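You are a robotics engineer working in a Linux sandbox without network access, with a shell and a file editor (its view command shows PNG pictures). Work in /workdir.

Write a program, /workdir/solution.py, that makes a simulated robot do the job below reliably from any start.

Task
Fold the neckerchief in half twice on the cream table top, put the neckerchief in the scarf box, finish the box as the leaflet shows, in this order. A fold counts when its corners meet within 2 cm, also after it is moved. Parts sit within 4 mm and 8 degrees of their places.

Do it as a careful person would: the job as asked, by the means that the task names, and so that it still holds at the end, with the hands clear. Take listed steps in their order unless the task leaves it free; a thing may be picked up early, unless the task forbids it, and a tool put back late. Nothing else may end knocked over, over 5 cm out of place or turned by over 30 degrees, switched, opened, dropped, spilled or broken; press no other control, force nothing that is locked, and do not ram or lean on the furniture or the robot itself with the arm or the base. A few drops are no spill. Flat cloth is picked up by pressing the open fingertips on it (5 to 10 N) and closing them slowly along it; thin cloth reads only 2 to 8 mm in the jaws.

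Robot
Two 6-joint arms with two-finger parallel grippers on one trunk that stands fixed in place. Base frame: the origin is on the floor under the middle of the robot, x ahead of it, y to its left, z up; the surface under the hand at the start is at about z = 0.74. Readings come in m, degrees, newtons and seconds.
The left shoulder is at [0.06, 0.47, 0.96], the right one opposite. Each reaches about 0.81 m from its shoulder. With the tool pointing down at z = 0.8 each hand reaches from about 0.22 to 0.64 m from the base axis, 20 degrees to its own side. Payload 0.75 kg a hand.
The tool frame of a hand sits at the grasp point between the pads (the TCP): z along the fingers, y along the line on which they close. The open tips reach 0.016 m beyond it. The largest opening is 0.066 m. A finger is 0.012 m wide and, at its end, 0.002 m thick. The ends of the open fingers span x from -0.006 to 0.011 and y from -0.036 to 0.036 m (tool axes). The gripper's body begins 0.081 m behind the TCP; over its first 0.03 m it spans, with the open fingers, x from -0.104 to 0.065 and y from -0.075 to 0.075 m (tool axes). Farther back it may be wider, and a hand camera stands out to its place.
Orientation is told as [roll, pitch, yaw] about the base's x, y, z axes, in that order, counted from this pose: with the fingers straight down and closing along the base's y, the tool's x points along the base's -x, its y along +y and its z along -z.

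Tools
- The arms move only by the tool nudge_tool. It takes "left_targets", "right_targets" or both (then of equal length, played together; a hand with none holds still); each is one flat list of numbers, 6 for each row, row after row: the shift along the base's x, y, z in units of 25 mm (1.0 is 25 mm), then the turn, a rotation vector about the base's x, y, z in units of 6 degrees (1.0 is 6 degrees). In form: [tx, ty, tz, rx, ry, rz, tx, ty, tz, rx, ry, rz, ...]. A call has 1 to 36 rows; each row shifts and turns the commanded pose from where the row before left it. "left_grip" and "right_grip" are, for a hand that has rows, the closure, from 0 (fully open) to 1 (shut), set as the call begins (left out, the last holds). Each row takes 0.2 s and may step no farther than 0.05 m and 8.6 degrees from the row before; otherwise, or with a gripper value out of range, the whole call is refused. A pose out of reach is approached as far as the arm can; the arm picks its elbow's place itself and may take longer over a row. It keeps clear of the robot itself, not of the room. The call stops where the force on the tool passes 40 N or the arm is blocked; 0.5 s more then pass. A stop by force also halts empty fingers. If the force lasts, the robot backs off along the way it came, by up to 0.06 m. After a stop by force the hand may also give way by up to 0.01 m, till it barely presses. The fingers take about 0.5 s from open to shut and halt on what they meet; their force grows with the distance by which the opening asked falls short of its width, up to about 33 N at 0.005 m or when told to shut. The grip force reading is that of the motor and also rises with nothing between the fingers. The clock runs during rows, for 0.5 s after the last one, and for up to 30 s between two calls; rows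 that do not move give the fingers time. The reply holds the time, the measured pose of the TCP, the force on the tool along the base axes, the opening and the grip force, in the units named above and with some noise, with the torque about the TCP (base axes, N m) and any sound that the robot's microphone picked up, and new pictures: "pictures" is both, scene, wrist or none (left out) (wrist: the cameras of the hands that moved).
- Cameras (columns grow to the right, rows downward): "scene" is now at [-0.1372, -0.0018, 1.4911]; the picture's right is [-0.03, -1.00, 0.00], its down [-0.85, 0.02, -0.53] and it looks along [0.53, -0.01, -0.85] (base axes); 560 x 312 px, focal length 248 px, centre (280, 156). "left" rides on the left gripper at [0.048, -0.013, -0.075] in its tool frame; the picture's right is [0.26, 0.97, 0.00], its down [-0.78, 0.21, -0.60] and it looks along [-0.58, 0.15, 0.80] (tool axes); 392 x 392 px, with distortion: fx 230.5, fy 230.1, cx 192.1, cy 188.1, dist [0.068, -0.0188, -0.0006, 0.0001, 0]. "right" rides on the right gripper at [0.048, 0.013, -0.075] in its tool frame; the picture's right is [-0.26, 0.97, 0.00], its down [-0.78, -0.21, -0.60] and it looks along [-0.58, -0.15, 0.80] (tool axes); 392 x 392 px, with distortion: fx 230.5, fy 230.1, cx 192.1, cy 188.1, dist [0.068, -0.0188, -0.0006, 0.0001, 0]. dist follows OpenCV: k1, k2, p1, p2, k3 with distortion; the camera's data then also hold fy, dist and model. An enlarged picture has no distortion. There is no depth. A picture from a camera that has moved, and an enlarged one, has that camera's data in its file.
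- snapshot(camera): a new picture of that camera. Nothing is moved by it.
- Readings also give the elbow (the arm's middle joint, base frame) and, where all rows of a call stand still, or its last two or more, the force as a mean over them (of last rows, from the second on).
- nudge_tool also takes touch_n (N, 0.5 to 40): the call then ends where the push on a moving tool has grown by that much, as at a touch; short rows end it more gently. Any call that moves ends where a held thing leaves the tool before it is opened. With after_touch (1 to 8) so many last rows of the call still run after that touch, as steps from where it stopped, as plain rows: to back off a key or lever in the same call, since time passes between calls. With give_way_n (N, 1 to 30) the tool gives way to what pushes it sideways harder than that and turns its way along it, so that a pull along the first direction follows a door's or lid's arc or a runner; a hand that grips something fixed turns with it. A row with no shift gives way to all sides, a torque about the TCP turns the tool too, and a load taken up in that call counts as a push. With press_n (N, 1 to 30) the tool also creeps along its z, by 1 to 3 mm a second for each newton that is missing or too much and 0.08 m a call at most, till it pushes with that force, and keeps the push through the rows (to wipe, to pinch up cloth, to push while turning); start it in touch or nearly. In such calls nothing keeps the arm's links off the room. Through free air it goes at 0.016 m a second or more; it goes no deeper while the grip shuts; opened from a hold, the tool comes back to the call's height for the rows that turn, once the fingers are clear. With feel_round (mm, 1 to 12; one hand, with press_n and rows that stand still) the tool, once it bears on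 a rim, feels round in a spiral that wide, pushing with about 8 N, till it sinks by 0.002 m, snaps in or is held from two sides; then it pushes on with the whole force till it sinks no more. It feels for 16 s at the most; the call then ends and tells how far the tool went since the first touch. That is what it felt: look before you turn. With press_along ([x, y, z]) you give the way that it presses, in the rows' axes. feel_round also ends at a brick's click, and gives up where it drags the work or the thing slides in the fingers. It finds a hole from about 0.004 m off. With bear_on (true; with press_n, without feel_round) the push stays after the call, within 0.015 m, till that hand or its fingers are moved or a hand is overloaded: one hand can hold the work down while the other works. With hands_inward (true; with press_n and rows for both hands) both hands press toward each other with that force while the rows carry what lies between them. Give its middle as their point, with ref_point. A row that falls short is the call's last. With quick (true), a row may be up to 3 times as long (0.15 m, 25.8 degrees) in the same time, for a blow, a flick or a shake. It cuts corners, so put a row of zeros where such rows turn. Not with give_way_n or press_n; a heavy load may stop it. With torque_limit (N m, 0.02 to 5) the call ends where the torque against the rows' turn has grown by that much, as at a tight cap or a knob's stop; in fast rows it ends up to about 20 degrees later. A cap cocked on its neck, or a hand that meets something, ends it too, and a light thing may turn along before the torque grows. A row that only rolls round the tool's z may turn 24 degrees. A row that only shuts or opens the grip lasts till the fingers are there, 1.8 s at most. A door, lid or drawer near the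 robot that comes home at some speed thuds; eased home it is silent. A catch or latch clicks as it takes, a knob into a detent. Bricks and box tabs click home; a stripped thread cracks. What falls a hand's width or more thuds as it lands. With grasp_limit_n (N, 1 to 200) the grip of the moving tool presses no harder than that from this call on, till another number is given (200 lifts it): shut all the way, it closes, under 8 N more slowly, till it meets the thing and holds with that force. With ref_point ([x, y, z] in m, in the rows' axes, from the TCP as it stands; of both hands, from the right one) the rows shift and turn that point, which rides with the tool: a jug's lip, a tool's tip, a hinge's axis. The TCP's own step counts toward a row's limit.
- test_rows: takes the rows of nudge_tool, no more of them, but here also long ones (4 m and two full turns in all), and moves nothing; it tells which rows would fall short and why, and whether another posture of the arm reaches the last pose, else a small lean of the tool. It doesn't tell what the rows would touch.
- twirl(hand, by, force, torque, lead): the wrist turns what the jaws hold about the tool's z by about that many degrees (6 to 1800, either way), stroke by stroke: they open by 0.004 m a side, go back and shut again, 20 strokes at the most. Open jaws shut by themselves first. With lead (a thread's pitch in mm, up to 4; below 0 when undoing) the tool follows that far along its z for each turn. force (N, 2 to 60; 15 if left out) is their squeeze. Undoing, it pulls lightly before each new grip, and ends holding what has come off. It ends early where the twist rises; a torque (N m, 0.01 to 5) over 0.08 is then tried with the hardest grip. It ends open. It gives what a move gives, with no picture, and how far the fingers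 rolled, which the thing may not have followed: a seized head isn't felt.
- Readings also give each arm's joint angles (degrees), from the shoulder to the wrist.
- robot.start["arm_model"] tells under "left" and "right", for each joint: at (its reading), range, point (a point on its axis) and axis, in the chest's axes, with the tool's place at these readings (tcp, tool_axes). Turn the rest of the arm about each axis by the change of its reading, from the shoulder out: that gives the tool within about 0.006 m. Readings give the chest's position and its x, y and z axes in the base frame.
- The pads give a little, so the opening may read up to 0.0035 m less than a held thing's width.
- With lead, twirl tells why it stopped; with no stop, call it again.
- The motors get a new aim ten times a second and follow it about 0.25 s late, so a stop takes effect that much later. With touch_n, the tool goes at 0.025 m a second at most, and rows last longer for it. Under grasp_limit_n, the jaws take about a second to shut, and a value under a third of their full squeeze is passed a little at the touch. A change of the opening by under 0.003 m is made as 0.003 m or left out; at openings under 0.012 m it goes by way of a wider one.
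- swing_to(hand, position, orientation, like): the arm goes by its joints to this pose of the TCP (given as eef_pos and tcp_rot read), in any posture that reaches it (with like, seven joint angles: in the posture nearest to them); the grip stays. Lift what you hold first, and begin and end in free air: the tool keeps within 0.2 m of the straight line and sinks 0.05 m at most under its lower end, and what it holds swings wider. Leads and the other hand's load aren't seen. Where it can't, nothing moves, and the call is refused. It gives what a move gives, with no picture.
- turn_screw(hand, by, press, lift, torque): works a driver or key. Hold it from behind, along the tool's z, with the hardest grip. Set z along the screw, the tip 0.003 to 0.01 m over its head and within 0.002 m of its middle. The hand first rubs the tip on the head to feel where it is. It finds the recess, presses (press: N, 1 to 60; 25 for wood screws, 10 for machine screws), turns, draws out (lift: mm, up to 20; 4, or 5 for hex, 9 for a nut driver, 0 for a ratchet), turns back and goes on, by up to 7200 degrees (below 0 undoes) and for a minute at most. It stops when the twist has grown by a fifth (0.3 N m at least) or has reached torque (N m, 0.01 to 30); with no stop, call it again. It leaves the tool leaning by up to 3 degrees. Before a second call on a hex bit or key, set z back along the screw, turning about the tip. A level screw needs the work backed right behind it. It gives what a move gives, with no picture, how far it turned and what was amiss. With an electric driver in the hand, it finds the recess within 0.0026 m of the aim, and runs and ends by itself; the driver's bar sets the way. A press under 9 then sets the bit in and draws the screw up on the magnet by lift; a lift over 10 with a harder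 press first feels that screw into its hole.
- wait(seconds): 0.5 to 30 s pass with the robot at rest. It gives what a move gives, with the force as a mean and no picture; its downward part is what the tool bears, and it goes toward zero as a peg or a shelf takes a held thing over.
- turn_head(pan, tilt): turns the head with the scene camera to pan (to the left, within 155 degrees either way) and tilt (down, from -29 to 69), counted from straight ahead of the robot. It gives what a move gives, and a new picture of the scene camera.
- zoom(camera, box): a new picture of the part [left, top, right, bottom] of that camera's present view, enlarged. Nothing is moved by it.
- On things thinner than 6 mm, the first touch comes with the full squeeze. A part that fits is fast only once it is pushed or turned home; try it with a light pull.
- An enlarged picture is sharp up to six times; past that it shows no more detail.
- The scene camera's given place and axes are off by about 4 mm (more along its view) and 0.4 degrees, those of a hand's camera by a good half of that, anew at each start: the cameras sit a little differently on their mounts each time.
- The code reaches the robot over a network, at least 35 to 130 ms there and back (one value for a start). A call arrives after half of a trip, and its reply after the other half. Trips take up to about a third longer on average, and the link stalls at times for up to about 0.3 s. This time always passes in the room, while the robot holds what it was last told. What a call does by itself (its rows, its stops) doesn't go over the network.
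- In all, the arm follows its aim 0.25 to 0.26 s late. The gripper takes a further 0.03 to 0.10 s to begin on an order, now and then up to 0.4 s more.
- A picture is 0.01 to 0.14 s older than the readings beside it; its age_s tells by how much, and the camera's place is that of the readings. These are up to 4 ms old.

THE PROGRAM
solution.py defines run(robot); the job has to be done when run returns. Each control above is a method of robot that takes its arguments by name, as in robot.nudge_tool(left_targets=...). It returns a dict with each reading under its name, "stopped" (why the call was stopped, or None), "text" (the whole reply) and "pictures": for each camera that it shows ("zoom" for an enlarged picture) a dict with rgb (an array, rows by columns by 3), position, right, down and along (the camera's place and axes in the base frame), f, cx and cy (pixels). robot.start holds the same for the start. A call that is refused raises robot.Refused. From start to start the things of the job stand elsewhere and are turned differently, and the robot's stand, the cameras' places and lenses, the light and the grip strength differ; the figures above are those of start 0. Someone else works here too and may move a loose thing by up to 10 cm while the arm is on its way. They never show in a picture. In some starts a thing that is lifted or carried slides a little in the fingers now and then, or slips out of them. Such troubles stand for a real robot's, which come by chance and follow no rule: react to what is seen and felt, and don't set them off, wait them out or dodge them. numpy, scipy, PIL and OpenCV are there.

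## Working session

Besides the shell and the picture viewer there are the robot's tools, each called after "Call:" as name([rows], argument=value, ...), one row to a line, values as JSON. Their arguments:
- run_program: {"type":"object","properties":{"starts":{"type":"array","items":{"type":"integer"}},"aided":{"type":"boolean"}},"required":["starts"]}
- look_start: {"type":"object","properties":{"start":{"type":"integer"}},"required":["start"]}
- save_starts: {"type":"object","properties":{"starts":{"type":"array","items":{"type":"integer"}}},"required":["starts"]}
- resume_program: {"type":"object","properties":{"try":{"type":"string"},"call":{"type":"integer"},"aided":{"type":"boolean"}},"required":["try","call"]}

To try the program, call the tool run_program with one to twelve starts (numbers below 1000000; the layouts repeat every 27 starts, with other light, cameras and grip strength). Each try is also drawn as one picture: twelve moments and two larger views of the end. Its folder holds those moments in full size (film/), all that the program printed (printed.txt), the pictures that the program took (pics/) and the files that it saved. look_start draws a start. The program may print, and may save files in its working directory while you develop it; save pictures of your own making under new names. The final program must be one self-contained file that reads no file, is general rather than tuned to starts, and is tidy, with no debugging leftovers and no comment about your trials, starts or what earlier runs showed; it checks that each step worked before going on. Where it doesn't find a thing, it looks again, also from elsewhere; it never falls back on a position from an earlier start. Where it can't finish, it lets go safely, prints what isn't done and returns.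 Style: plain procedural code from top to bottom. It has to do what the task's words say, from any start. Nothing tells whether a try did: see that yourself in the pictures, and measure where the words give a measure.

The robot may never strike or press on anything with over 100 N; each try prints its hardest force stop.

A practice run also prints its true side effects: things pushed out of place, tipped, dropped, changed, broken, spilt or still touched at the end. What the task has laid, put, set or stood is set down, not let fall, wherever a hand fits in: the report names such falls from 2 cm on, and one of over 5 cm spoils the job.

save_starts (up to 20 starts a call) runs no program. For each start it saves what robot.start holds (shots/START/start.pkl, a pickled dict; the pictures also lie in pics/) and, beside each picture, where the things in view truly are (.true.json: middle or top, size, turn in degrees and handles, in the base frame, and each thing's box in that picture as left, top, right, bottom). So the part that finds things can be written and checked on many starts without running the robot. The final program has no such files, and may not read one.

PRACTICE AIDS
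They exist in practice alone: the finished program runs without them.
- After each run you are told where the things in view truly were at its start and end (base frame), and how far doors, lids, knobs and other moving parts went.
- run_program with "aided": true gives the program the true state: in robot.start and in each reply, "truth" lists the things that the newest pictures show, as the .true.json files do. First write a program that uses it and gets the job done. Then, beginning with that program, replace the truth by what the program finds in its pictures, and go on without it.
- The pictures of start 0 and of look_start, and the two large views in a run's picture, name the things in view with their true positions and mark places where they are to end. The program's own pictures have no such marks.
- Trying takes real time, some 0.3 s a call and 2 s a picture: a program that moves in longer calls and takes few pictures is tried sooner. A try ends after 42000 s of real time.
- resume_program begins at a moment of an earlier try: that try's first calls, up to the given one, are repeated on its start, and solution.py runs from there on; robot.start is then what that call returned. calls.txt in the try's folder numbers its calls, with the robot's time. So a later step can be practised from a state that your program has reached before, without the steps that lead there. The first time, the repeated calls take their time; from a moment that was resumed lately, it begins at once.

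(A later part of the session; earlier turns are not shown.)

```bash
cd /workdir && cat dev/p7b_fold.py
```

```text
# ---------------------------------------------------------------- folding

MIDDLE_HOLD = np.array([CLOTH / 2, 0.014])
MIDDLE_PATCHES = [patch((CLOTH / 2 - half, CLOTH / 2 + half), (0.006, depth)) for half, depth in ((0.06, 0.15), (0.09, 0.18), (0.045, 0.21))]


def ahead():
    """How much farther off than usual the table begins."""
    return max(W["near"] - 0.222, 0.0)


def edge_middle(plan, edge):
    """The sheet at the middle of an edge, set along it by the dots and by the stripe's length from the corners."""
    sheet, stripe = edge[3, 0], 0.0172
    middle = on_sheet(sheet, (CLOTH / 2, stripe))
    fits = [fit_print(plan, sheet, uv) for uv in MIDDLE_PATCHES]
    shifts = [0.0] + [(on_sheet(fit, (CLOTH / 2, stripe)) - middle) @ sheet[1] for fit, miss in fits if miss < 0.15]
    for first, way in ((0, 1), (6, -1)):
        if all((i, 0) in edge for i in range(first, 3, way)):
            points = [on_sheet(edge[i, 0], (NODES[i] - way * (NODES[0] - stripe) * (i == first), stripe)) for i in range(first, 3 + way, way)]
            shifts.append(way * (CLOTH / 2 - stripe - sum(map(dist, points, points[1:]))))
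    note("middle", np.array(shifts) * 1000)
    return np.vstack([sheet[0] + np.median(shifts) * sheet[1], sheet[1:]])


def pinch_pair(plan, spots, exact=True):
    """Both hands pinch their spots (xy, yaw, lean), after a close look."""
    hover(spots)
    seen = {hand: close_look(hand, plan, spot[0]) for hand, spot in spots.items()}
    return all(xy is not None for xy in seen.values()) and pinch({hand: (seen[hand], *spots[hand][1:]) for hand in spots}, 0.0, exact)


def far_corners_open(plan, edges):
    """Whether the red hem runs unbroken round both far corners. One that is tucked under stays so through all the folding."""
    uv = np.moveaxis(np.mgrid[-0.02:0.056:0.0005, -0.02:0.056:0.0005], 0, -1)
    for sheet in sorted((edge[min(edge, key=sum)] for edge in edges), key=lambda sheet: -sheet[0, 0])[:2]:
        red = plan_sample(plan, plan["red"], on_sheet(sheet, uv)) > 0.5
        parts = cv2.connectedComponents(cv2.erode(red.astype(np.uint8), cv2.getStructuringElement(cv2.MORPH_ELLIPSE, (5, 5))))[1]
        if not np.intersect1d(parts[-1, :72], parts[:72, -1]).any():
            note("TUCKED", sheet[0])
            plan["bent"].append(sheet[0])
    return not plan["bent"]


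def middle_spots(plan, edges):
    """Pinches (xy, yaw, lean) for both hands at the middles of two opposite edges; None if there are none."""
    choices = []
    for pair in zip(edges, edges[2:] + edges[:2]):
        if all((3, 0) in edge for edge in pair) and pair[0][3, 0][2] @ heading(-90) > 0.6:
            sheets = {hand: edge_middle(plan, edge) for hand, edge in zip(HANDS, pair)}
            spots, total = {}, 0
            for hand, sheet in sheets.items():
                xy = on_sheet(sheet, MIDDLE_HOLD)
                cost, yaw, lean = pinch_choice(hand, xy, sheet[1], bearing(sheet[2]))
                spots[hand], total = (xy, yaw, lean), total + cost
            choices.append((total, spots))
    cost, spots = min(choices, key=lambda choice: choice[0], default=(np.inf, None))
    return spots if cost < 4 else None


def bar_poses(grips, x, y, height, line, rolls, toes=(0, 0)):
    """The hands' poses at the ends of a fold that runs from the right hand to the left one in the direction `line`.

    grips: each hand's distance from the fold's middle and its yaw from `line`.
    rolls: the hands' turns about the fold; toes: their leans toward its middle.
    """
    poses = {}
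    for hand, roll, toe in zip(HANDS, np.broadcast_to(rolls, 2), toes):
        half, yaw = grips[hand]
        point = above(np.array([x, y]) + SIDE[hand] * half * heading(line), height)
        R = turn(np.append(-np.radians(roll) * heading(line), 0)) @ tool_pose(point, line + yaw, -SIDE[hand] * toe, line)[:3, :3]
        poses[hand] = frame(point - TIP * R[:, 2], R)
    return poses


def fold_pose(xy, height, line, roll, toe):
    """The right hand's pose on a fold that it holds alone."""
    return bar_poses(dict.fromkeys(HANDS, (0.0, 180)), *xy, height, line, roll, (0, toe))["right"]


def carry_bar(grips, path, step=0.03, **options):
    """Takes the fold through (x, y, height, line, rolls, toes); tells whether it has got there and is still held."""
    poses = [bar_poses(grips, *point) for point in path]
    glide({hand: [both[hand] for both in poses] for hand in HANDS}, step, **options)
    note("bar", [((pose(hand) - poses[-1][hand])[:3, 3] * 1000).round() for hand in HANDS], [opening(hand) for hand in HANDS])
    return holds_cloth(*HANDS) and all(gap(pose(hand), poses[-1][hand])[0] < 0.04 for hand in HANDS)


def lay_bar(grips, path, tag):
    """Lets the cloth hang still at the path's first point, then lays it down briskly, so that its hems do not tuck under."""
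    if not carry_bar(grips, path[:1], rest=8):
        return False
    oc("hang" + tag)
    mark("hang" + tag)
    return carry_bar(grips, path[1:], 0.145, swivel=22.0, quick=True, rest=1)


def leave_fold(*hands):
    still(hands, 3, dict.fromkeys(hands, 0.02))
    glide({hand: [shifted(pose(hand), -0.03 * pose(hand)[:3, 2]), shifted(pose(hand), -0.05 * pose(hand)[:3, 2] + 0.04 * UP)]
           for hand in hands}, step=0.012)


FIRST_LAY = [(0.59, 0.185, 95), (0.51, 0.165, 100), (0.435, 0.13, 95), (0.393, 0.09, 78), (0.373, 0.055, 60), (0.361, 0.03, 46),
             (0.355, 0.016, 36)]


def first_fold(plan, spots):
    """Lifts the cloth by the middles of two edges, so that it hangs double, and lays it down toward the robot."""
    if not pinch_pair(plan, spots):
        return False
    left, right = (spots[hand][0] for hand in HANDS)
    middle, line = (left + right) / 2, wrap(bearing(left - right) - 90) + 90
    grips = {hand: (0.182, 180 * round((yaw - line) / 180)) for hand, (_, yaw, _) in spots.items()}
    low, high = free_lane(0.23)
    out, y = ahead(), max(np.clip(high, -0.075, -0.045), low - 0.025)
    lay = [(x + out, y, height, 90, roll, (-5, -5)) for x, height, roll in FIRST_LAY]
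    if not carry_bar(grips, [(*middle, 0.12, line, 0), (*middle, 0.24, line, 10), (0.48 + out, y, 0.25, 90, 24), (0.55 + out, y, 0.24, 90, 70), lay[0]]):
        return False
    if not lay_bar(grips, lay, "A"):
        return False
    carry_bar(grips, [(0.32 + out, y, 0.014, 90, 18), (0.262 + out, y, 0.014, 90, 0)], 0.015)
    meet("laidA")
    leave_fold(*HANDS)
    return True


def cloth_ends(plan, start, way):
    """How far the cloth goes on from a point in this way."""
    steps = np.arange(0, 0.25, 0.001)
    inside = plan_sample(plan, cloth_outline(plan)[1], start + steps[:, None] * unit(way))
    return float(steps[np.argmax(np.r_[inside[:-1], 0] < 0.5)])


def lower_edge(hand, xy, way):
    """How far from xy the cloth ends in this way, between the hand's fingers."""
    plan, steps = cloth_plan(hand_view(hand), xy - 0.06, xy + 0.06, cell=0.001), np.arange(-0.02, 0.03, 0.0005)
    points = xy + steps[:, None, None] * way + np.linspace(-0.018, 0.018, 37)[:, None] * [-way[1], way[0]]
    return float(steps[plan_sample(plan, plan["red"], points).mean(1) > 0.5].max(initial=steps[0]))


FIRM = 0.00165                              # jaws that read less have only the very hem, and not evenly


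def pinch_step(plan, rim, out):
    """The right hand pinches both layers at their open edge. On two free layers it would take only the upper one.

    So the leaning tips stand on the strip by which the lower layer juts out, and its ridge lifts the upper one into the pads.
    """
    yaw, aim = bearing(out), 0.008
    lean = next((lean for lean in (30, 34, 38) if reaches("right", tool_pose(above(rim + out * 0.02, 0.0), yaw, lean))), 42)
    hover({"right": (rim, yaw, lean)})
    xy = close_look("right", plan, rim)
    if xy is None:
        return False
    for _ in range(3):
        press_on({"right": (xy + aim * out, yaw, lean)}, 0.005)
        tip, seen = apply(pose("right"), [0.0095, 0, TIP])[:2], close_look("right", plan, rim, 0.05)
        xy = xy if seen is None else xy + out * ((seen - xy) @ out)
        beyond, room = (tip - xy) @ out, lower_edge("right", tip, out)
        dump("step", (hand_view("right"), xy, out))
        note("step", (beyond + room) * 1000, np.array([beyond, room]) * 1000)
        if room > -0.0007 and -0.003 < beyond < 0.006:
            gather(["right"])
            dump("drawn", see_cloth()["view"]); meet("drawn")  # DEV
            return opening("right") > FIRM
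        aim += np.clip(min(0.001 - beyond, room - 0.0015), -0.005, 0.005)
    return False


SECOND_LAY = [(0.605, 0.212, 76), (0.49, 0.172, 70), (0.39, 0.077, 52), (0.34, 0.032, 38), (0.32, 0.018, 30)]
TRAIL = 0.14                                # the square swings round behind a hand like a trailer of this length


def second_fold(plan, rim, spine, out):
    """Lifts the doubled cloth by the middles of its open edge and of its fold, and lays it down again."""
    if not pinch_step(plan, rim, out):
        return False
    yaw, aside = bearing(out), 41 + 250 * rim[1]
    glide({"right": [fold_pose(tips("right")[:2], 0.016, yaw + 180, aside, 8)]}, step=0.01, rest=1)
    xy = spine + out * ((tips("right")[:2] - spine) @ out - (CLOTH / 2 - 0.012))
    lean = next((lean for lean in (0, 4) if reaches("left", tool_pose(above(xy, 0.0), yaw, lean))), 8)
    hover({"left": (xy, yaw, lean)}, 0.1)
    dump("close_left", (hand_view("left"), plan["view"], xy))
    note("spine", lower_edge("left", xy, -out) * 1000)
    xy -= out * np.clip(lower_edge("left", xy, -out) - 0.009, -0.012, 0.008)     # fingers that reach over the fold take both layers
    press_on({"left": (xy - 0.003 * heading(outward("left", xy)), yaw, lean)}, 0.002)     # pressing, the arm creeps outward
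    dump("spine", (hand_view("left"), xy, out))
    gather(["left"])
    if opening("left") < 0.0027:            # they have only the fold itself: once more, farther in on the ridge that now stands
        lift(["left"], 0.007)
        still(["left"], 2, {"left": 0.02})
        glide({"left": [shifted(pose("left"), np.r_[0.013 * out, -0.002])]}, step=0.005)
        dump("regrip", (hand_view("left"), xy, out))
        still(["left"], 1, {"left": 0})
        note("pinched", (tips("left") - above(xy, 0)) * 1000, opening("left"))
    length = dist(tips("left")[:2], tips("right")[:2])
    note("length", length)
    mark("heldB")
    grips = dict.fromkeys(HANDS, (length / 2, 180))
    if not (holds_cloth(*HANDS) and turn_bar(grips, aside) and lay_bar(grips, second_lay(), "B")):
        return False
    meet("laidB")
    mark("laidB")
    leave_square()
    return True


def second_lay():
    y = min(max(free_lane(0.305)[0], 0.0), free_lane(0.135)[1])
    return [(x + ahead(), y, height, 93, roll, (12, 12)) for x, height, roll in SECOND_LAY]


def turn_bar(grips, aside):
    """Lifts a fold that runs away from the robot and turns it crosswise. The right wrist can follow only if it is bent over."""
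    middle = (tips("left") + tips("right"))[:2] / 2
    lift(HANDS, 0.04)
    if not carry_bar(grips, [(*(middle + [0.005, 0.01]), 0.13, 180, (-5, aside + 10), (4, 8)),
                             (*(middle + [0.02, 0.025]), 0.22, 170, (0, aside + 15), (5, 10)), (0.42, 0.0, 0.24, 140, (40, 60), (14, 10))]):
        return False
    cross_wrist("right", -16)
    x, y, _, *grip = second_lay()[0]
    return carry_bar(grips, [(0.48, y / 2, 0.245, 100, 68, (14, 8)), (x, y, 0.235, *grip)])


def leave_square():
    """Lets go of the square. The left hand first draws it round by its closed corner, till the last fold faces the box."""
    leave_fold("right")
    park("right")
    meet("right off")
    xy, trailing, path = tips("left")[:2], -42.0, []
    twist = yaw_of("left") - trailing
    glide({"left": [tool_pose(above(xy, 0.02), trailing + twist)]}, swivel=3.5)
    while trailing < 53:
        xy = xy - 0.012 * heading(trailing + 78)
        trailing += np.degrees(0.012 / TRAIL)
        path.append((*xy, 0.02, trailing + twist))
    haul({"left": path})
    leave_fold("left")


SCOOP_SPAN = 0.036


def scoop_pose(xy, way, lean):
    """The pose in which the lower fingertip stands on the table at xy and points this way."""
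    T = tool_pose(above(xy, 0.0), way - 90, lean, way)
    return shifted(T, (SCOOP_SPAN / 2 + 0.002) * T[:3, 1] * np.sign(T[2, 1]) + 0.002 * UP)


def scoop(target, inward):
    """The right hand slides one finger under the cloth as far as `target`, about in the direction `inward`, and shuts."""
    blocks = blocks_but("cloth")
    for lean, way in ((lean, inward + by) for lean in (45, 40, 35, 30) for by in (0, -10, 10, -20, 20, -30, 30)):
        over = tool_pose(above(target - 0.02 * heading(way), 0.1), way - 90, 20, way)
        start, end = scoop_pose(target - 0.044 * heading(way), way, lean), scoop_pose(target, way, lean)
        if (way - outward("right", target) > 22 and clearance(gripper_points(start, SCOOP_SPAN), blocks) > 0.011
                and reaches("right", over) and reaches("right", over, shifted(start, UP * 0.06), start, end, margin=-0.1)):
            break
    else:
        raise Trouble("the folded neckerchief cannot be reached")
    swing({"right": over}, grips={"right": SCOOP_SPAN}, quick=True)
    come_down({"right": start}, SCOOP_SPAN)
    still(["right"], 6, press_n=3, press_along=[0, 0, -1])
    note("scoop", target, inward, way, lean, (pose("right") - start)[:3, 3] * 1000)
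    peek("scoop", ["right"])
    step = np.r_[(end - pose("right"))[:2, 3] / 16, 0, 0, 0, 0]
    nudge({"right": [step] * 16 + [np.zeros(6)] * 2}, press_n=3, press_along=[0, 0, -1])
    note("slid", (pose("right") - end)[:3, 3] * 1000)
    peek("slid", ["right"])
    still(["right"], 10, {"right": 0}, press_n=3, press_along=[0, 0, -1], grasp_limit_n=8)
    note("scooped", opening("right"))
    if opening("right") > JAMMED:
        still(["right"], 2, {"right": SCOOP_SPAN})
        glide({"right": [shifted(start, UP * 0.006)]}, step=0.008)
        return False
    lift(["right"], 0.02)
    note("raised", opening("right"))
    return holds_cloth("right")


BOX_WAY = [(0.04, 0.1), (0.04, -0.045), (-0.088, -0.072)]       # this and the next are in the box's frame
COMPARTMENT, COMPARTMENT_HALF, BOX_FLOOR = np.array([-0.029, 0.0]), 0.123, 0.004


def overhang(plan, corner, way, across):
    """How far lower layers jut out in this way at a corner of the upper one."""
    outline = plan["low"] + cloth_outline(plan)[0] * plan["cell"] - corner
    outline = outline[(abs(outline @ unit(across)) < 0.03) & (outline @ unit(way) > -0.03)]
    return float(np.percentile(outline @ unit(way), 90)) if len(outline) else np.inf


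def edge_heights(hand, corner, along, inward):
    """How high the cloth stands at an open corner, and at the fold in which the edge that runs `along` from it ends.

    The hand's camera looks across the cloth from low down, so that it has that edge against the table.
    """
    way, xy = bearing(-inward) - 7 * SIDE[hand], corner + 0.09 * unit(along) + 0.17 * unit(inward)
    swing({hand: tool_pose(above(xy, 0.12), way, 30)}, grips={hand: JAWS}, quick=True)
    glide({hand: [tool_pose(above(xy, 0.072), way, 55)]}, swivel=4.0, rest=2, pictures="wrist")
    view, steps, heights = hand_view(hand), np.arange(-0.01, 0.21, 0.002), np.arange(0, 0.06, 0.0005)
    points = np.array([above(corner + step * unit(along), -0.01) for step in steps])[:, None] + heights[:, None] * UP
    tops = (heights * (sample((cloth_red(view) & (colour(view)[2] > -0.9)).astype(np.float32), project(view, points)) > 0.5)).max(1)
    base = np.percentile(tops[(steps > 0.04) & (steps < 0.12)], 25)
    dump("low", (view, corner, along, inward))
    note("LOW", np.array([tops[steps < 0.025].max() - base, tops[steps > 0.12].max() - base, base - 0.01]) * 1000)
    park(hand)
    return tops[steps < 0.025].max() - base, tops[steps > 0.12].max() - base


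def corners_meet(juts, curl=0.0):
    """Whether the corners are close enough, when lower layers jut out so far and the upper corner stands so high."""
    return np.linalg.norm(np.r_[np.maximum(np.add(juts, 0.005), 0), 0.7 * curl]) < 0.0165


def share_covered(plan):
    return cloth_outline(plan)[1].sum() * (plan["cell"] / CLOTH) ** 2


def square_in_box():
    """Of a cloth that lies well folded at the box: the shift that would centre it, and its turn from the walls. Otherwise None."""
    view = look_at(carton_corners("box", W["box"]), 0.02)
    plan = cloth_plan(view, W["box"][:2] - [0.2, 0.2], W["box"][:2] + [0.16, 0.22], BOX_FLOOR + 0.003)
    dump("boxed", view)
    sheets = flat_part(plan, [sheet for sheet, _ in find_corners(plan, 0.5)])
    if (0, 0) not in sheets or len(sheets) < 3 or share_covered(plan) > 0.32:
        return None
    corner, u, v = sheets[0, 0]
    juts = overhang(plan, corner, -u, v), overhang(plan, corner, -v, u)
    sheet = sheets.get((1, 1), sheets[0, 0])
    shift = apply(flat_frame(W["box"]), [*COMPARTMENT, 0])[:2] - on_sheet(sheet, (CLOTH / 4, CLOTH / 4))
    turned = wrap(bearing(sheet[1] + sheet[2]) - 45 - W["box"][2], 90)
    note("IN BOX", np.array(juts) * 1000, len(sheets), share_covered(plan), shift * 1000, turned)
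    return (shift, turned) if corners_meet(juts) else None


def draw_into_box(trailing):
    """The right hand draws the square, whose middle lies in the direction `trailing` from it, over the box's wall.

    It never pushes the cloth, and the last stretch, across the compartment, turns the square in line with the walls.
    """
    box, xy = flat_frame(W["box"]), tips("right")[:2]
    twist, path = yaw_of("right") - trailing, []
    goals = apply(box, np.c_[BOX_WAY, np.zeros(len(BOX_WAY))])[:, :2]
    for goal in goals:
        while dist(xy, goal) > 0.008 and len(path) < 120:
            turned = np.clip(wrap(bearing(xy - goal) - trailing), -75, 75)
            xy = xy - 0.01 * heading(trailing + turned)
            trailing += np.degrees(0.01 / TRAIL * np.sin(np.radians(turned)))
            to_wall = apply(np.linalg.inv(box), [*xy, 0])[1] - SHAPES["box"][0][1]
            height = min(np.interp(to_wall, (0.03, 0.13), (0.075, 0.03)), np.interp(dist(xy, goals[-1]), (0, 0.15), (0.028, 0.075)))
            yaw = np.clip(trailing + twist, *outward("right", xy) + np.array([-155, 155]))
            path.append((*xy, height, yaw))
    path = leaning_poses("right", path[1::2] + path[-1:])
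    note("draw", len(path), trailing)
    for part in (path[:1], path[1:]):
        glide({"right": part}, step=0.021, rest=1)
        if not holds_cloth("right") or gap(pose("right"), part[-1])[0] > 0.03:
            return False
    square = square_in_box()
    shift = 0.01 * unit(goals[-1] - goals[-2]) if square is None else square[0]
    xy = np.clip(apply(np.linalg.inv(box), [*(tips("right")[:2] + shift), 0])[:2], (-0.115, -0.098), (0.0, 0.0))
    glide({"right": [tool_pose(above(apply(box, [*xy, 0]), 0.022), yaw)]}, step=0.01, rest=1)
    still(["right"], 3, {"right": 0.02})
    lift(["right"], 0.08)
    return True
```

```bash
cd /workdir && cat dev/p7c_job.py dev/p8_dev.py; sed -n 45,115p dev/p4_gifts.py; sed -n 315,335p dev/p4_gifts.py; sed -n 455,487p dev/p4_gifts.py
```

```text
# ---------------------------------------------------------------- the neckerchief, from the heap into the box

def edge_pair(corners):
    """Pinches (xy, yaw, lean) for both hands at the two ends of one edge, and the way in which the cloth lies from it;
    None if there are none."""
    ways, best = [way for sheet in corners for way in (sheet, flipped(sheet))], (20.0, None)
    for left, right in ((left, right) for left in ways for right in ways if left[0, 1] > right[0, 1]):
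        way = unit(right[0] - left[0])
        if 0.3 < dist(left[0], right[0]) < 0.41 and left[2] @ right[2] > 0.5 and min(left[1] @ way, -right[1] @ way) > 0.8:
            spots, total = {}, 4 * (1 + way[1])
            for hand, sheet in zip(HANDS, (left, right)):
                xy = on_sheet(sheet, CORNER_HOLD)
                cost, yaw, lean = pinch_choice(hand, xy, sheet[1], wrap(bearing(sheet[1]) - 90, 180))
                spots[hand], total = (xy, yaw, lean), total + cost
            best = min(best, (total, (spots, left[2])), key=lambda choice: choice[0])
    return best[1]


def spread_by_edge(plan, spots, inward):
    if not pinch_pair(plan, spots, False):
        return False
    line = bearing(spots["left"][0] - spots["right"][0])
    yaws = {hand: 180 * round((yaw + 90 - line) / 180) for hand, (_, yaw, _) in spots.items()}
    half = hang_taut(yaws, 0.338)
    return half is not None and lay_flat(half, yaws, inward @ heading(line - 90) > 0)


def spread_from_heap(plan, failures):
    """Each hand turns so that the edge between them runs straight. Which edge that is at the older hold shows in the length:
    a pinch gathers up some of the edge along which it closes."""
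    holds = hang_by_two_corners(plan, failures)
    if holds is None:
        return False
    kept, last = holds

    def yaws(sense):
        return {hold["hand"]: hold["twist"] - SIDE[hold["hand"]] * 90 + 45 * way for hold, way in ((kept, sense), (last, last["sense"]))}
    sense, longer = SIDE[kept["hand"]], 0.035 * last["across"]
    half = hang_taut(yaws(sense), 0.35 + longer)
    if half is not None and kept["sense"] * np.sign(0.324 + longer - 2 * half) != sense:
        sense = -sense
        half = hang_taut(yaws(sense), 0.35 + longer)
    note("SENSE", kept["hand"], sense * SIDE[kept["hand"]], last["sense"] * SIDE[last["hand"]], last["across"], yaws(sense))
    return half is not None and lay_flat(half, yaws(sense), True)


def cloth_astray():
    """Whether much of the cloth lies on the box or the lid, or away from the middle of the table."""
    cartons = np.vstack([carton_blocks(name) for name in SHAPES])
    return len(W["cloth"]) > 0 and np.mean([abs(xy[1] - cloth_middle()) > 0.3 or xy[0] > 0.7 or clearance([above(xy, 0.0)], cartons) < 0
                                            for xy in W["cloth"]]) > 0.3


def fetch_cloth(attempt):
    """Pinches the cloth where it lies, clear of the box's walls, and lifts it to the middle of the table."""
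    middle, box = np.median(W["cloth"], axis=0), flat_frame(W["box"])
    hand = "right" if middle[1] < cloth_middle() else "left"
    in_box = np.abs(apply(np.linalg.inv(box), np.c_[W["cloth"], np.zeros(len(W["cloth"]))])[:, :2] - [-0.029, 0]).max(1) < 0.085
    for k in np.argsort(np.linalg.norm(W["cloth"] - middle, axis=1))[attempt % 3:]:
        xy, way = W["cloth"][k], W["box"][2] + 45 * (attempt % 4 // 2) + 90 * (attempt % 2)
        cost, yaw, lean = (0, wrap(way, 180), 0) if in_box[k] and hand == "right" else pinch_choice(hand, xy, heading(way))
        if cost < 3:
            hover({hand: (xy, yaw, lean)})
            way = [(*xy, 0.25, yaw), (*(xy + unit(shoulder(hand)[:2] - xy) * 0.05), 0.42, yaw),
                   (0.36, cloth_middle() + SIDE[hand] * 0.1, 0.4, outward(hand, (0.36, 0)))]
            return pinch({hand: (xy, yaw, lean)}, 0.005, False) and haul({hand: way})
    return False


def fold_point(plan, sheets, i):
    """Where the i-th line of nodes goes round the fold, and how much longer the print makes the half under it."""
    j = max(j for k, j in sheets if k == i and j < 3)
    inner = on_sheet(sheets[i, j], NODES[[i, j]])
    rest = cloth_ends(plan, inner, sheets[i, j][2])
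    point = inner + unit(sheets[i, j][2]) * rest
    return point, CLOTH - NODES[j] - rest - dist(point, on_sheet(sheets[i, 0], (NODES[i], 0)))


def lower_stripe_shows(plan, corner, u, v):
    """Whether white shows outside the upper layer's stripe at a corner, which is then short or tucked in."""
    uv, inner = patch((-0.015, 0.024), (-0.015, 0.024)), cv2.erode(cloth_outline(plan)[1], np.ones((5, 5)))
    return plan_sample(plan, plan["ink"] * inner, corner + uv[uv.min(1) < 0.008] @ [u, v]).max() > 0.55


def read_fold(plan, edges):
    """Of a cloth that is well folded once: the middles of its open edge and of its fold, and the way from the fold to
    that edge. Otherwise None."""
    needed = (0, 0), (3, 0), (6, 0), (3, 1)
    edge = next((edge for edge in edges if all(node in edge for node in needed) and edge[3, 0][2][0] < -0.9), None)
    if edge is None or not 0.45 < share_covered(plan) < 0.58:
        return None
    ends = [(i, on_sheet(edge[i, 0], (u, 0)), way * edge[i, 0][1], edge[i, 0][2]) for i, u, way in ((0, 0, 1), (6, CLOTH, -1))]
    aside = 0                               # toward the middle of the lower layer
    for i, corner, u, v in ends:
        step, shear, longer = overhang(plan, corner, -v, u), overhang(plan, corner, -u, v), fold_point(plan, edge, i)[1]
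        note("ONCE", np.array([step, shear, longer, lower_stripe_shows(plan, corner, u, v) / 1000]) * 1000)
        if lower_stripe_shows(plan, corner, u, v) or not (-0.008 < step < 0.013 and shear < 0.01 and -0.005 < longer < 0.026):
            plan["bent"].append(corner)
            return None
        aside -= 0.4 * shear * u
    for hand, (_, corner, u, v) in zip(HANDS, sorted(ends, key=lambda end: end[1][1])):
        if edge_heights(hand, corner, v, u)[0] > 0.0078:    # a corner that curls up would tuck in, or stand off
            plan["bent"].append(corner)
            return None
    sheet = edge_middle(plan, edge)
    middle = on_sheet(sheet, (CLOTH / 2 + aside @ sheet[1], 0))
    return middle, fold_point(plan, edge, 3)[0], heading(bearing(sheet[1] * np.sign(sheet[1][1])) - 90)


def read_square(plan, sheets):
    """Of a cloth that is well folded twice: its sheets, told so that v runs toward the last fold. Otherwise None.

    The lowest corner is hidden. It is short of the others if the first fold stands up as a loop, which narrows the square.
    """
    if not all(node in sheets for node in ((0, 0), (0, 1), (1, 0), (1, 1))) or not 0.21 < share_covered(plan) < 0.31:
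        return None
    turned = {(j, i): flipped(sheet) for (i, j), sheet in sheets.items()}
    sheets, turned = sorted((sheets, turned), key=lambda told: -np.linalg.det(told[1, 1][1:]))
    corner, u, v = sheets[0, 0]
    juts = overhang(plan, corner, -u, v), overhang(plan, corner, -v, u)
    longer = fold_point(plan, sheets, 1)[1], fold_point(plan, turned, 1)[1]
    note("TWICE", np.array([*juts, *longer]) * 1000, share_covered(plan))
    if not (corners_meet(juts) and juts[1] < 0.007 and -0.015 < longer[0] < 0.022 and -0.014 < longer[1] < 0.02):
        if abs(wrap(bearing(-v) - 85)) < 15: edge_heights("right", corner, u, v)  # DEV
        return None
    curl, loop = edge_heights("right", corner, u, v)
    return sheets if corners_meet(juts, curl) and curl < 0.007 and loop < 0.022 else None


def box_square(plan, sheets, attempt):
    """Takes the square next to its closed corner, which stands a little off the table, and draws it into the box."""
    sheet = sheets.get((2, 2), sheets[1, 1])
    inner = on_sheet(sheet, (CLOTH / 2 - (0.031, 0.019, 0.049)[attempt % 3], 0.15))
    target = inner + unit(sheet[2]) * (cloth_ends(plan, inner, sheet[2]) - 0.014)
    box = locate_carton("box")[0]
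    W["box"] = W["box"] if box is None else box
    return scoop(target, bearing(-sheet[2]) - 15) and draw_into_box(bearing(on_sheet(sheet, (CLOTH / 4, CLOTH / 4)) - target))


def cloth_boxed():
    """Whether the cloth lies folded in its compartment."""
    inside = [clearance([above(xy, 0.0)], carton_blocks("box")) < 0 for xy in W["cloth"]]
    square = square_in_box() if np.sum(inside) > 0.6 * len(inside) else None
    if square is None:
        return False
    meet("BOXED")
    shift, turned = square
    return CLOTH / 4 * abs(heading(turned)).sum() + abs(shift @ flat_frame(W["box"])[:2, :2]).max() < COMPARTMENT_HALF + 0.035


def next_step(done, failures):
    """Looks at the cloth and gives what comes next for it: a function and its arguments.

    `done` lists the earlier steps, of which the last so many were failures.
    """
    def fresh(step, times=2):
        return done[-times:] != [step] * times
    if cloth_astray():
        return fetch_cloth, done.count(fetch_cloth)
    plan = see_cloth()
    corners = [sheet for sheet, _ in find_corners(plan, 0.4)]
    edges = by_edges(flat_part(plan, corners))
    note("NODES", len(corners), len(edges[0]))
    true_state(plan)  # DEV
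    square = read_square(plan, edges[0]) if fresh(box_square, 4) else None
    if square is not None:
        return box_square, plan, square, done.count(box_square)
    fold = read_fold(plan, edges) if fresh(second_fold) else None
    if fold is not None:
        return second_fold, plan, *fold
    spots = middle_spots(plan, edges) if fresh(first_fold) and len(edges[0]) >= 35 and far_corners_open(plan, edges) else None
    if spots is not None:
        return first_fold, plan, spots
    pair = edge_pair(corners) if fresh(spread_by_edge) and share_covered(plan) > 0.62 and not plan["bent"] else None
    if pair is not None:
        return spread_by_edge, plan, *pair
    return spread_from_heap, plan, failures


PATIENCE = 6500                             # seconds after which no more folding is begun


def fold_into_box():
    """Spreads and folds the cloth, anew whenever a fold is not good enough, till it lies folded in the box."""
    done, failures = [], 0
    while W["reply"]["time_s"] < PATIENCE and failures < 16:
        try:
            clear_the_table()
            mark("look")
            if cloth_boxed():
                return
            step, *arguments = next_step(done, failures)
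            if W["reply"]["time_s"] > OPT["until"]: break  # DEV
            if step is box_square and W["reply"]["time_s"] < OPT["box"]: note("STEP", "GOOD"); step, arguments = spread_from_heap, [arguments[0], 0]  # DEV
            done.append(step)
            note("STEP", step.__name__)
            failures = 0 if step(*arguments) else failures + 1
        except (Trouble, W["robot"].Refused) as trouble:
            note("TROUBLE", trouble, where())
            failures += 1
            unload()
        put_down()
    raise Trouble("the neckerchief is not folded and in the box")


# ======== development only
import pickle, base64, zlib, time
np.set_printoptions(precision=3, suppress=True, linewidth=200)
LOG = open("log.txt", "w")
CALLS = [0]; CPU = [0]
def note(*a):
    print("%.0f #%d" % (W["reply"]["time_s"], CALLS[0]), *a, file=LOG, flush=True)
class Tap:
    def __init__(self, robot): self._r = robot; self.start = robot.start; self.Refused = robot.Refused
    def __getattr__(self, name):
        def call(**kw):
            cpu = time.process_time() - CPU[0]; r = getattr(self._r, name)(**kw); CALLS[0] += 1; CPU[0] = time.process_time()
            if kw.get('quick'): note('quick rows', len(kw.get('left_targets', kw.get('right_targets'))) // 6, 'took %.2f cpu %.2f' % (r['time_s'] - W['reply']['time_s'], cpu))
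            if r.get("truth"):
                for t in r["truth"]: TRUTH[t["name"] + ("" if "centre" in t else " top")] = t
            if r.get("stopped") and "as much as was asked" not in r["stopped"] or "short" in r["text"]:
                note("!!", name, r.get("stopped"), [l for l in r["text"].split("\n") if "short" in l])
            for l in r["text"].split("\n"):
                if "sound" in l or "hear" in l: note("~~", l)
            return r
        return call
TRUTH = {}
def mark(name):
    if "MOCK" in globals(): return
    pickle.dump(({k: v for k, v in W.items() if k != "robot" and isinstance(k, str)}, CALLS[0]), open("mark_%03d_%s.pkl" % (CALLS[0], name), "wb"))
    note("MARK", name, CALLS[0])
def dump(name, obj):
    pickle.dump((obj, {k: v for k, v in W.items() if k != "robot" and isinstance(k, str)}, dict(TRUTH)), open("%03d_%s.pkl" % (CALLS[0], name), "wb"))
def begin(robot):
    if STATE:
        st = robot.start
        key = min(STATE, key=lambda k: abs(k[-1] - st.get("time_s", k[-1])) + (np.abs(np.array(k[:-1]) - st["left_joint angles"]).sum() if "left_joint angles" in st else 0))
        state, n = pickle.loads(zlib.decompress(base64.b64decode(STATE[key])))
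        W.update(state); W["robot"] = Tap(robot); CALLS[0] = n; W["reply"]["pictures"] = {}
        if "left_eef_pos" in robot.start: W["reply"] = robot.start
        note("resumed", n, list(st)[:6]); look()
        return False
    W.update(robot=Tap(robot), reply=robot.start, table=0.74, scene={"mount": np.eye(4)})
    load_arms(robot.start)
    return True
def oc(tag=''):
    look()
    if 'neckerchief' not in TRUTH: return None
    t=TRUTH['neckerchief']; note(tag,np.array(t['own_corners']).ravel(),t['lies_open']); return np.array(t['own_corners'])
def st(tag,h):
    r=W['reply']; note(tag,tips(h),r[h+'_ft_force'],r[h+'_grip_width'],r[h+'_gripper_force'])
PEEK=[0]
def peek(tag,hands):
    if PEEK[0]:
        for h in hands: dump("peek_%s_%s"%(tag,h),hand_view(h))
def meet(tag):
    c=oc(tag)
    if c is not None:
        d=sorted((round(1000*dist(c[i],c[j])),i,j) for i in range(4) for j in range(i)); note(tag,'MEET',d[:2],'max',d[-1][0])
    return c
OFFSET={'left':0,'right':0}
def hanging(tag):
    c=oc()
    if c is None: return
    for h in HANDS:
        t=tips(h); k=np.argsort(abs(c[:,1]-t[1]))[:2]; note(tag,h,k,[(c[i]-t)*1000 for i in sorted(k)])
OPT={}
import os
def pick(options):
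    k=len(os.listdir('/workdir/runs')); note('PICK',k,options[k%len(options)]); return options[k%len(options)]
C0=[None]
def drawn(tag):
    c=oc()
    if c is not None and C0[0] is not None: note('DRAWN',tag,((c-C0[0])[:,1]*1000).round())
SHOTS=[]
def where():
    import traceback, sys
    return '<'.join(f.name for f in traceback.extract_tb(sys.exc_info()[2])[::-1])
def true_state(plan):
    c=meet('STATE'); dump('state',plan['view'])
    if c is None: return 'open'
    d=sorted(dist(c[i],c[j]) for i in range(4) for j in range(i))
    if d[-1]<.02: return 'twice'
    o=TRUTH['neckerchief']['lies_open']
    if d[1]<.02 and .34<d[2] and d[-1]<.42 and .42<o<.58: return 'once'
    return 'open'
    return apply(T, fingers + body + [[-0.104, -0.03, -0.105], [-0.104, 0.03, -0.105]])


def touch_down(hand, force=3.0, **options):
    return still([hand], 4, press_n=force, press_along=[0, 0, -1], **options)


def lift(hands, by, **options):
    return glide({hand: [shifted(pose(hand), UP * by)] for hand in hands}, step=0.015, **options)


def back_off(hand, by):
    """Draws the fingers back along their own line."""
    glide({hand: [shifted(pose(hand), -by * pose(hand)[:3, 2])]}, step=0.015)


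def sink(hand, goal, stalls):
    """Lowers the hand in short steps straight over its goal, till it is there or has stalled so many times in a row.

    Steps that never go back up keep the joints' friction, and with it the hand's place, steady.
    """
    lags = []
    for _ in range(45):
        if pose(hand)[2, 3] < goal[2, 3] or len(lags) == stalls:
            break
        aim = between(pose(hand), goal, 0.6)
        aim[2, 3] = pose(hand)[2, 3] - 0.003
        glide({hand: [aim]}, rest=1)
        lag = pose(hand)[2, 3] - aim[2, 3]
        lags = lags + [lag] if lag > 0.0017 else []
        note("  sink", (pose(hand) - goal)[:3, 3] * 1000, W["reply"][hand + "_ft_force"])
    if lags:
        nudge({hand: [[0, 0, sum(lags), 0, 0, 0]]})


def release(hand, by=0.016):
    still([hand], 3, {hand: min(opening(hand) + by, JAWS)})
    back_off(hand, 0.06)


def set_down(hand, goal):
    """Lowers what the hand holds till it stands, with the tool at about this pose, and lets go."""
    for room in (0.02, 0.012, 0.005):
        if pose(hand)[2, 3] > goal[2, 3] + room + 0.002:
            glide({hand: [shifted(goal, UP * room)]}, step=0.008, rest=1)
    sink(hand, shifted(goal, -0.006 * UP), 2)
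    note("set down", (pose(hand) - goal)[:3, 3] * 1000)
    release(hand)


def unload():
    """Sets down, straight under the hands, a gift or the lid that they still hold."""
    for hand in HANDS:
        if opening(hand) > 0.015 and W["reply"][hand + "_gripper_force"] > 5:
            sink(hand, shifted(pose(hand), UP * (W["table"] + 0.008 - tips(hand)[2])), 3)
            release(hand)


def over_all(hand, goal, **options):
    """Takes the empty hand to a pose by a way that passes over everything on the table."""
    for T in (pose(hand), goal):
        short = W["table"] + 0.11 - apply(T, [0, 0, TIP])[2]
        high = shifted(T, UP * short)
        if short > 0.01 and reaches(hand, high):
            swing({hand: high}, step=0.035)
    swing({hand: goal}, step=0.03, **options)


# ---------------------------------------------------------------- the gifts

GIFT_SQUEEZE = 15
    if xy is not None and close is not None and close["name"] == name and dist(close["place"][:2], xy) < 0.025:
        return close
    return None if xy is None else gift_in(look_at([above(xy, 0.015)], 0.04), name, xy, 0.035)


def search_gift(name):
    """Looks with the hands' cameras for a gift that the head camera does not show."""
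    for hand, xy in (("right", W["box"][:2] + [0.12, 0.0]), ("right", W["box"][:2] + [-0.05, 0.1]), ("left", W["lid"][:2] + [0.1, 0.0]),
                     ("left", (0.45, cloth_middle()))):
        poses = (aimed_pose(hand, above(xy, 0.0), outward(hand, xy), lean, 0.34) for lean in (15, 30, 0, 45))
        T = next((T for T in poses if reaches(hand, T)), None)
        if T is not None:
            swing({hand: T}, rest=2, pictures="wrist", grips={hand: JAWS})
            gift = gift_in(hand_view(hand), name, xy, 0.3)
            park(hand)
            if gift is not None:
                return gift
    return None


def in_cloth_zone(xy, margin=0.0):
        if cost < 2.0:
            return seat_gift(gift, grip)
    costs = {hand: any_grip(hand, gift)[1] for hand in HANDS}
    for hand in HANDS[::-1] if costs["right"] < max(3.0, costs["left"]) else HANDS:
        if gift["lying"] and move_gift(hand, gift, close_to(0.36, W["box"][1] + 0.3), plan_righting):
            return
        if move_gift(hand, gift, close_to(0.42, W["box"][1] + 0.22) if hand == "right" else close_to(0.33, -0.02, 15)):
            return


def pack_gifts():
    """Puts the gifts into their pockets in the leaflet's order, till all of them are seen there."""
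    steps = {name: [forward_gift] for name in GIFTS}
    for attempt in range(60):
        try:
            park(*HANDS)
            box = locate_carton("box")[0]
            W["box"] = W["box"] if box is None else box
            view = look_at([above(pocket_place(name), 0.025) for name in GIFTS], 0.035)
            offs = {name: off_seat(view, name) for name in GIFTS}
            loose = [name for name in GIFTS if offs[name] > 0.003]
            name = next((name for name in loose if len(steps[name]) < 15), None)
            if name is None:
                break
            if_wedged = {forward_gift: press_down, press_down: pull_out, pull_out: forward_gift}[steps[name][-1]]
            steps[name].append(if_wedged if offs[name] < 0.012 else forward_gift)
            note("GIFT", name, steps[name][-1].__name__)
            steps[name][-1](name)
        except (Trouble, W["robot"].Refused) as trouble:
            note("TROUBLE", trouble, where())
            unload()
    if loose:
        raise Trouble("not in its pocket: " + ", ".join(loose))
```

```bash
cd /workdir && grep -n "def swing" -A16 tmp/v119/p1_core.py; grep -n "over_all(" dev/p*.py; grep -n '"bent"' dev/p*.py; grep -n "cloth_plan(" dev/p*.py; cat dev/mock.py | head -80
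```

```text
280:def swing(goals, step=0.04, **options):
281-    """Moves the hands by their joints to these poses, never lower on the way than at the lower end."""
282-    ends = {}
283-    for hand, goal in goals.items():
284-        ends[hand] = solve_arm(hand, goal, margin=0.0)
285-        if ends[hand] is None:
286-            raise Trouble(f"the {hand} arm cannot reach {np.round(goal[:3, 3], 2)}")
287-    t = np.linspace(0, 1, 25)[:, None]
288-    count = 1
289-    for hand, end in ends.items():
290-        poses = [chain(hand, q)[0] for q in posture(hand) * (1 - t) + end * t]
291-        pace = max(max(d / step, a / 7.5) for d, a in map(gap, poses, poses[1:]))
292-        count = max(count, int(np.ceil(pace * 24)))
293-    postures = {}
294-    for hand, end in ends.items():
295-        t = np.linspace(0, 1, count + 1)[1:, None]
296-        floor = min(pose(hand)[2, 3], goals[hand][2, 3])
dev/p4_gifts.py:103:def over_all(hand, goal, **options):
dev/p4_gifts.py:188:    over_all(hand, shifted(T, -0.06 * T[:3, 2]), grips={hand: JAWS}, rest=2, pictures="wrist")
dev/p4_gifts.py:409:    over_all("right", shifted(goal, UP * 0.05), grips={"right": 0.004})
dev/p5_lid.py:94:    over_all(hand, shifted(T, UP * 0.06), grips={hand: 0.05}, rest=2, pictures="wrist")
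dev/p6_print.py:172:    plan["bent"] = []                       # corners that are found curled or tucked under
dev/p7_cloth.py:268:                     key=lambda hold: hold["cost"] - 4 * any(dist(hold["spot"][0], xy) < 0.06 for xy in plan["bent"]))
dev/p7b_fold.py:43:            plan["bent"].append(sheet[0])
dev/p7b_fold.py:44:    return not plan["bent"]
dev/p7c_job.py:100:            plan["bent"].append(corner)
dev/p7c_job.py:105:            plan["bent"].append(corner)
dev/p7c_job.py:176:    pair = edge_pair(corners) if fresh(spread_by_edge) and share_covered(plan) > 0.62 and not plan["bent"] else None
dev/p6_print.py:27:def cloth_plan(view, low, high, height=LYING, cell=CELL):
dev/p6_print.py:170:    plan = cloth_plan(view, low, high)
dev/p7_cloth.py:42:    close = cloth_plan(view, xy - 0.12, xy + 0.12)
dev/p7b_fold.py:139:    plan, steps = cloth_plan(hand_view(hand), xy - 0.06, xy + 0.06, cell=0.001), np.arange(-0.02, 0.03, 0.0005)
dev/p7b_fold.py:325:    plan = cloth_plan(view, W["box"][:2] - [0.2, 0.2], W["box"][:2] + [0.16, 0.22], BOX_FLOOR + 0.003)
"""dry run: python3 dev/mock.py mark.pkl  (runs solution.py on an ideal kinematic robot; pictures are stale)"""
import sys,os,pickle,glob; import numpy as np
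os.makedirs('/workdir/tmp/mock',exist_ok=True); f=os.path.abspath(sys.argv[1]); os.chdir('/workdir/tmp/mock')
G={}; exec(compile(open('/workdir/solution.py').read(),'solution.py','exec'),G); W=G['W']
s,n=pickle.load(open(f,'rb')); R=G['Rotation']
def pic(v):
    T=v['given']; return dict(rgb=v['rgb'],position=T[:3,3],right=T[:3,0],down=T[:3,1],along=T[:3,2],f=v['f'][0],cx=v['centre'][0],cy=v['centre'][1])
P=pic(s['overview'])
class Mock:
    class Refused(Exception): pass
    def __init__(m): m.start=dict(s['reply'],pictures={}); m.r=m.start
    def out(m,**p): m.r=dict(m.r,stopped=None,text='',truth=None,pictures=p); return m.r
    def snapshot(m,camera): return m.out(**{camera:P})
    def zoom(m,camera,box): return m.out(zoom=P)
    def wait(m,seconds): return m.out()
    def turn_head(m,**k): return m.out(scene=P)
    def swing_to(m,hand,position,orientation,like):
        r=m.r=dict(m.r); r[hand+'_joint angles']=list(like); r[hand+'_eef_pos']=np.array(position); r[hand+'_tcp_rot']=np.array(orientation); return m.out()
    def nudge_tool(m,**k):
        r=m.r=dict(m.r)
        for h in G['HANDS']:
            if h+'_targets' not in k: continue
            rows=np.reshape(k[h+'_targets'],(-1,6)); lim=3 if k.get('quick') else 1
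            assert len(rows)<=36 and np.linalg.norm(rows[:,:3],axis=1).max()<=2*lim and np.linalg.norm(rows[:,3:],axis=1).max()<=1.433*lim,('refused',np.abs(rows).max(0))
            q=G['read_joints'](h,r); T=G['chain'](h,q)[0]; T[:3,3]=T[:3,3]; d=np.array(r[h+'_eef_pos'])-T[:3,3]; qs=[q]
            for row in rows:
                T=G['frame'](T[:3,3]+row[:3]*.025,G['turn'](np.radians(6*row[3:]))@T[:3,:3])
                for j in (0,):
                    q2=G['solve_arm'](h,W[h]['base']@T,q,-5)
                if q2 is None: print('MOCK short row',h,T[:3,3]); break
                q=q2; qs.append(q)
            jump=np.degrees(np.abs(np.diff(qs,axis=0))).max(0) if len(qs)>1 else 0
            if np.max(jump)>25 or len(sys.argv)>2 and np.max(jump)>1: print('MOCK',G['CALLS'][0],h,'rows',len(rows),'q',np.degrees(q).round(),'step',np.round(jump))
            T=G['chain'](h,q)[0]; a=list(r[h+'_joint angles'])
            for i,j in enumerate(G['JOINTS']): a[j]=float(np.degrees(q[i]))
            r[h+'_joint angles']=a; r[h+'_eef_pos']=T[:3,3]+d*0; r[h+'_tcp_rot']=R.from_matrix(T[:3,:3]@G['FINGERS_DOWN']).as_euler('xyz',degrees=True)
            if h+'_grip' in k: r[h+'_grip_width']=max(.066*(1-k[h+'_grip']),.0032)
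        return m.out(**({'left':P,'right':P} if k.get('pictures') else {}))
G['MOCK']=True; G['OPT']['steps']=1; G['run'](Mock()); L=open('log.txt').read()
print(L[L.index('EXC'):][-600:] if 'EXC' in L else 'ok')
```

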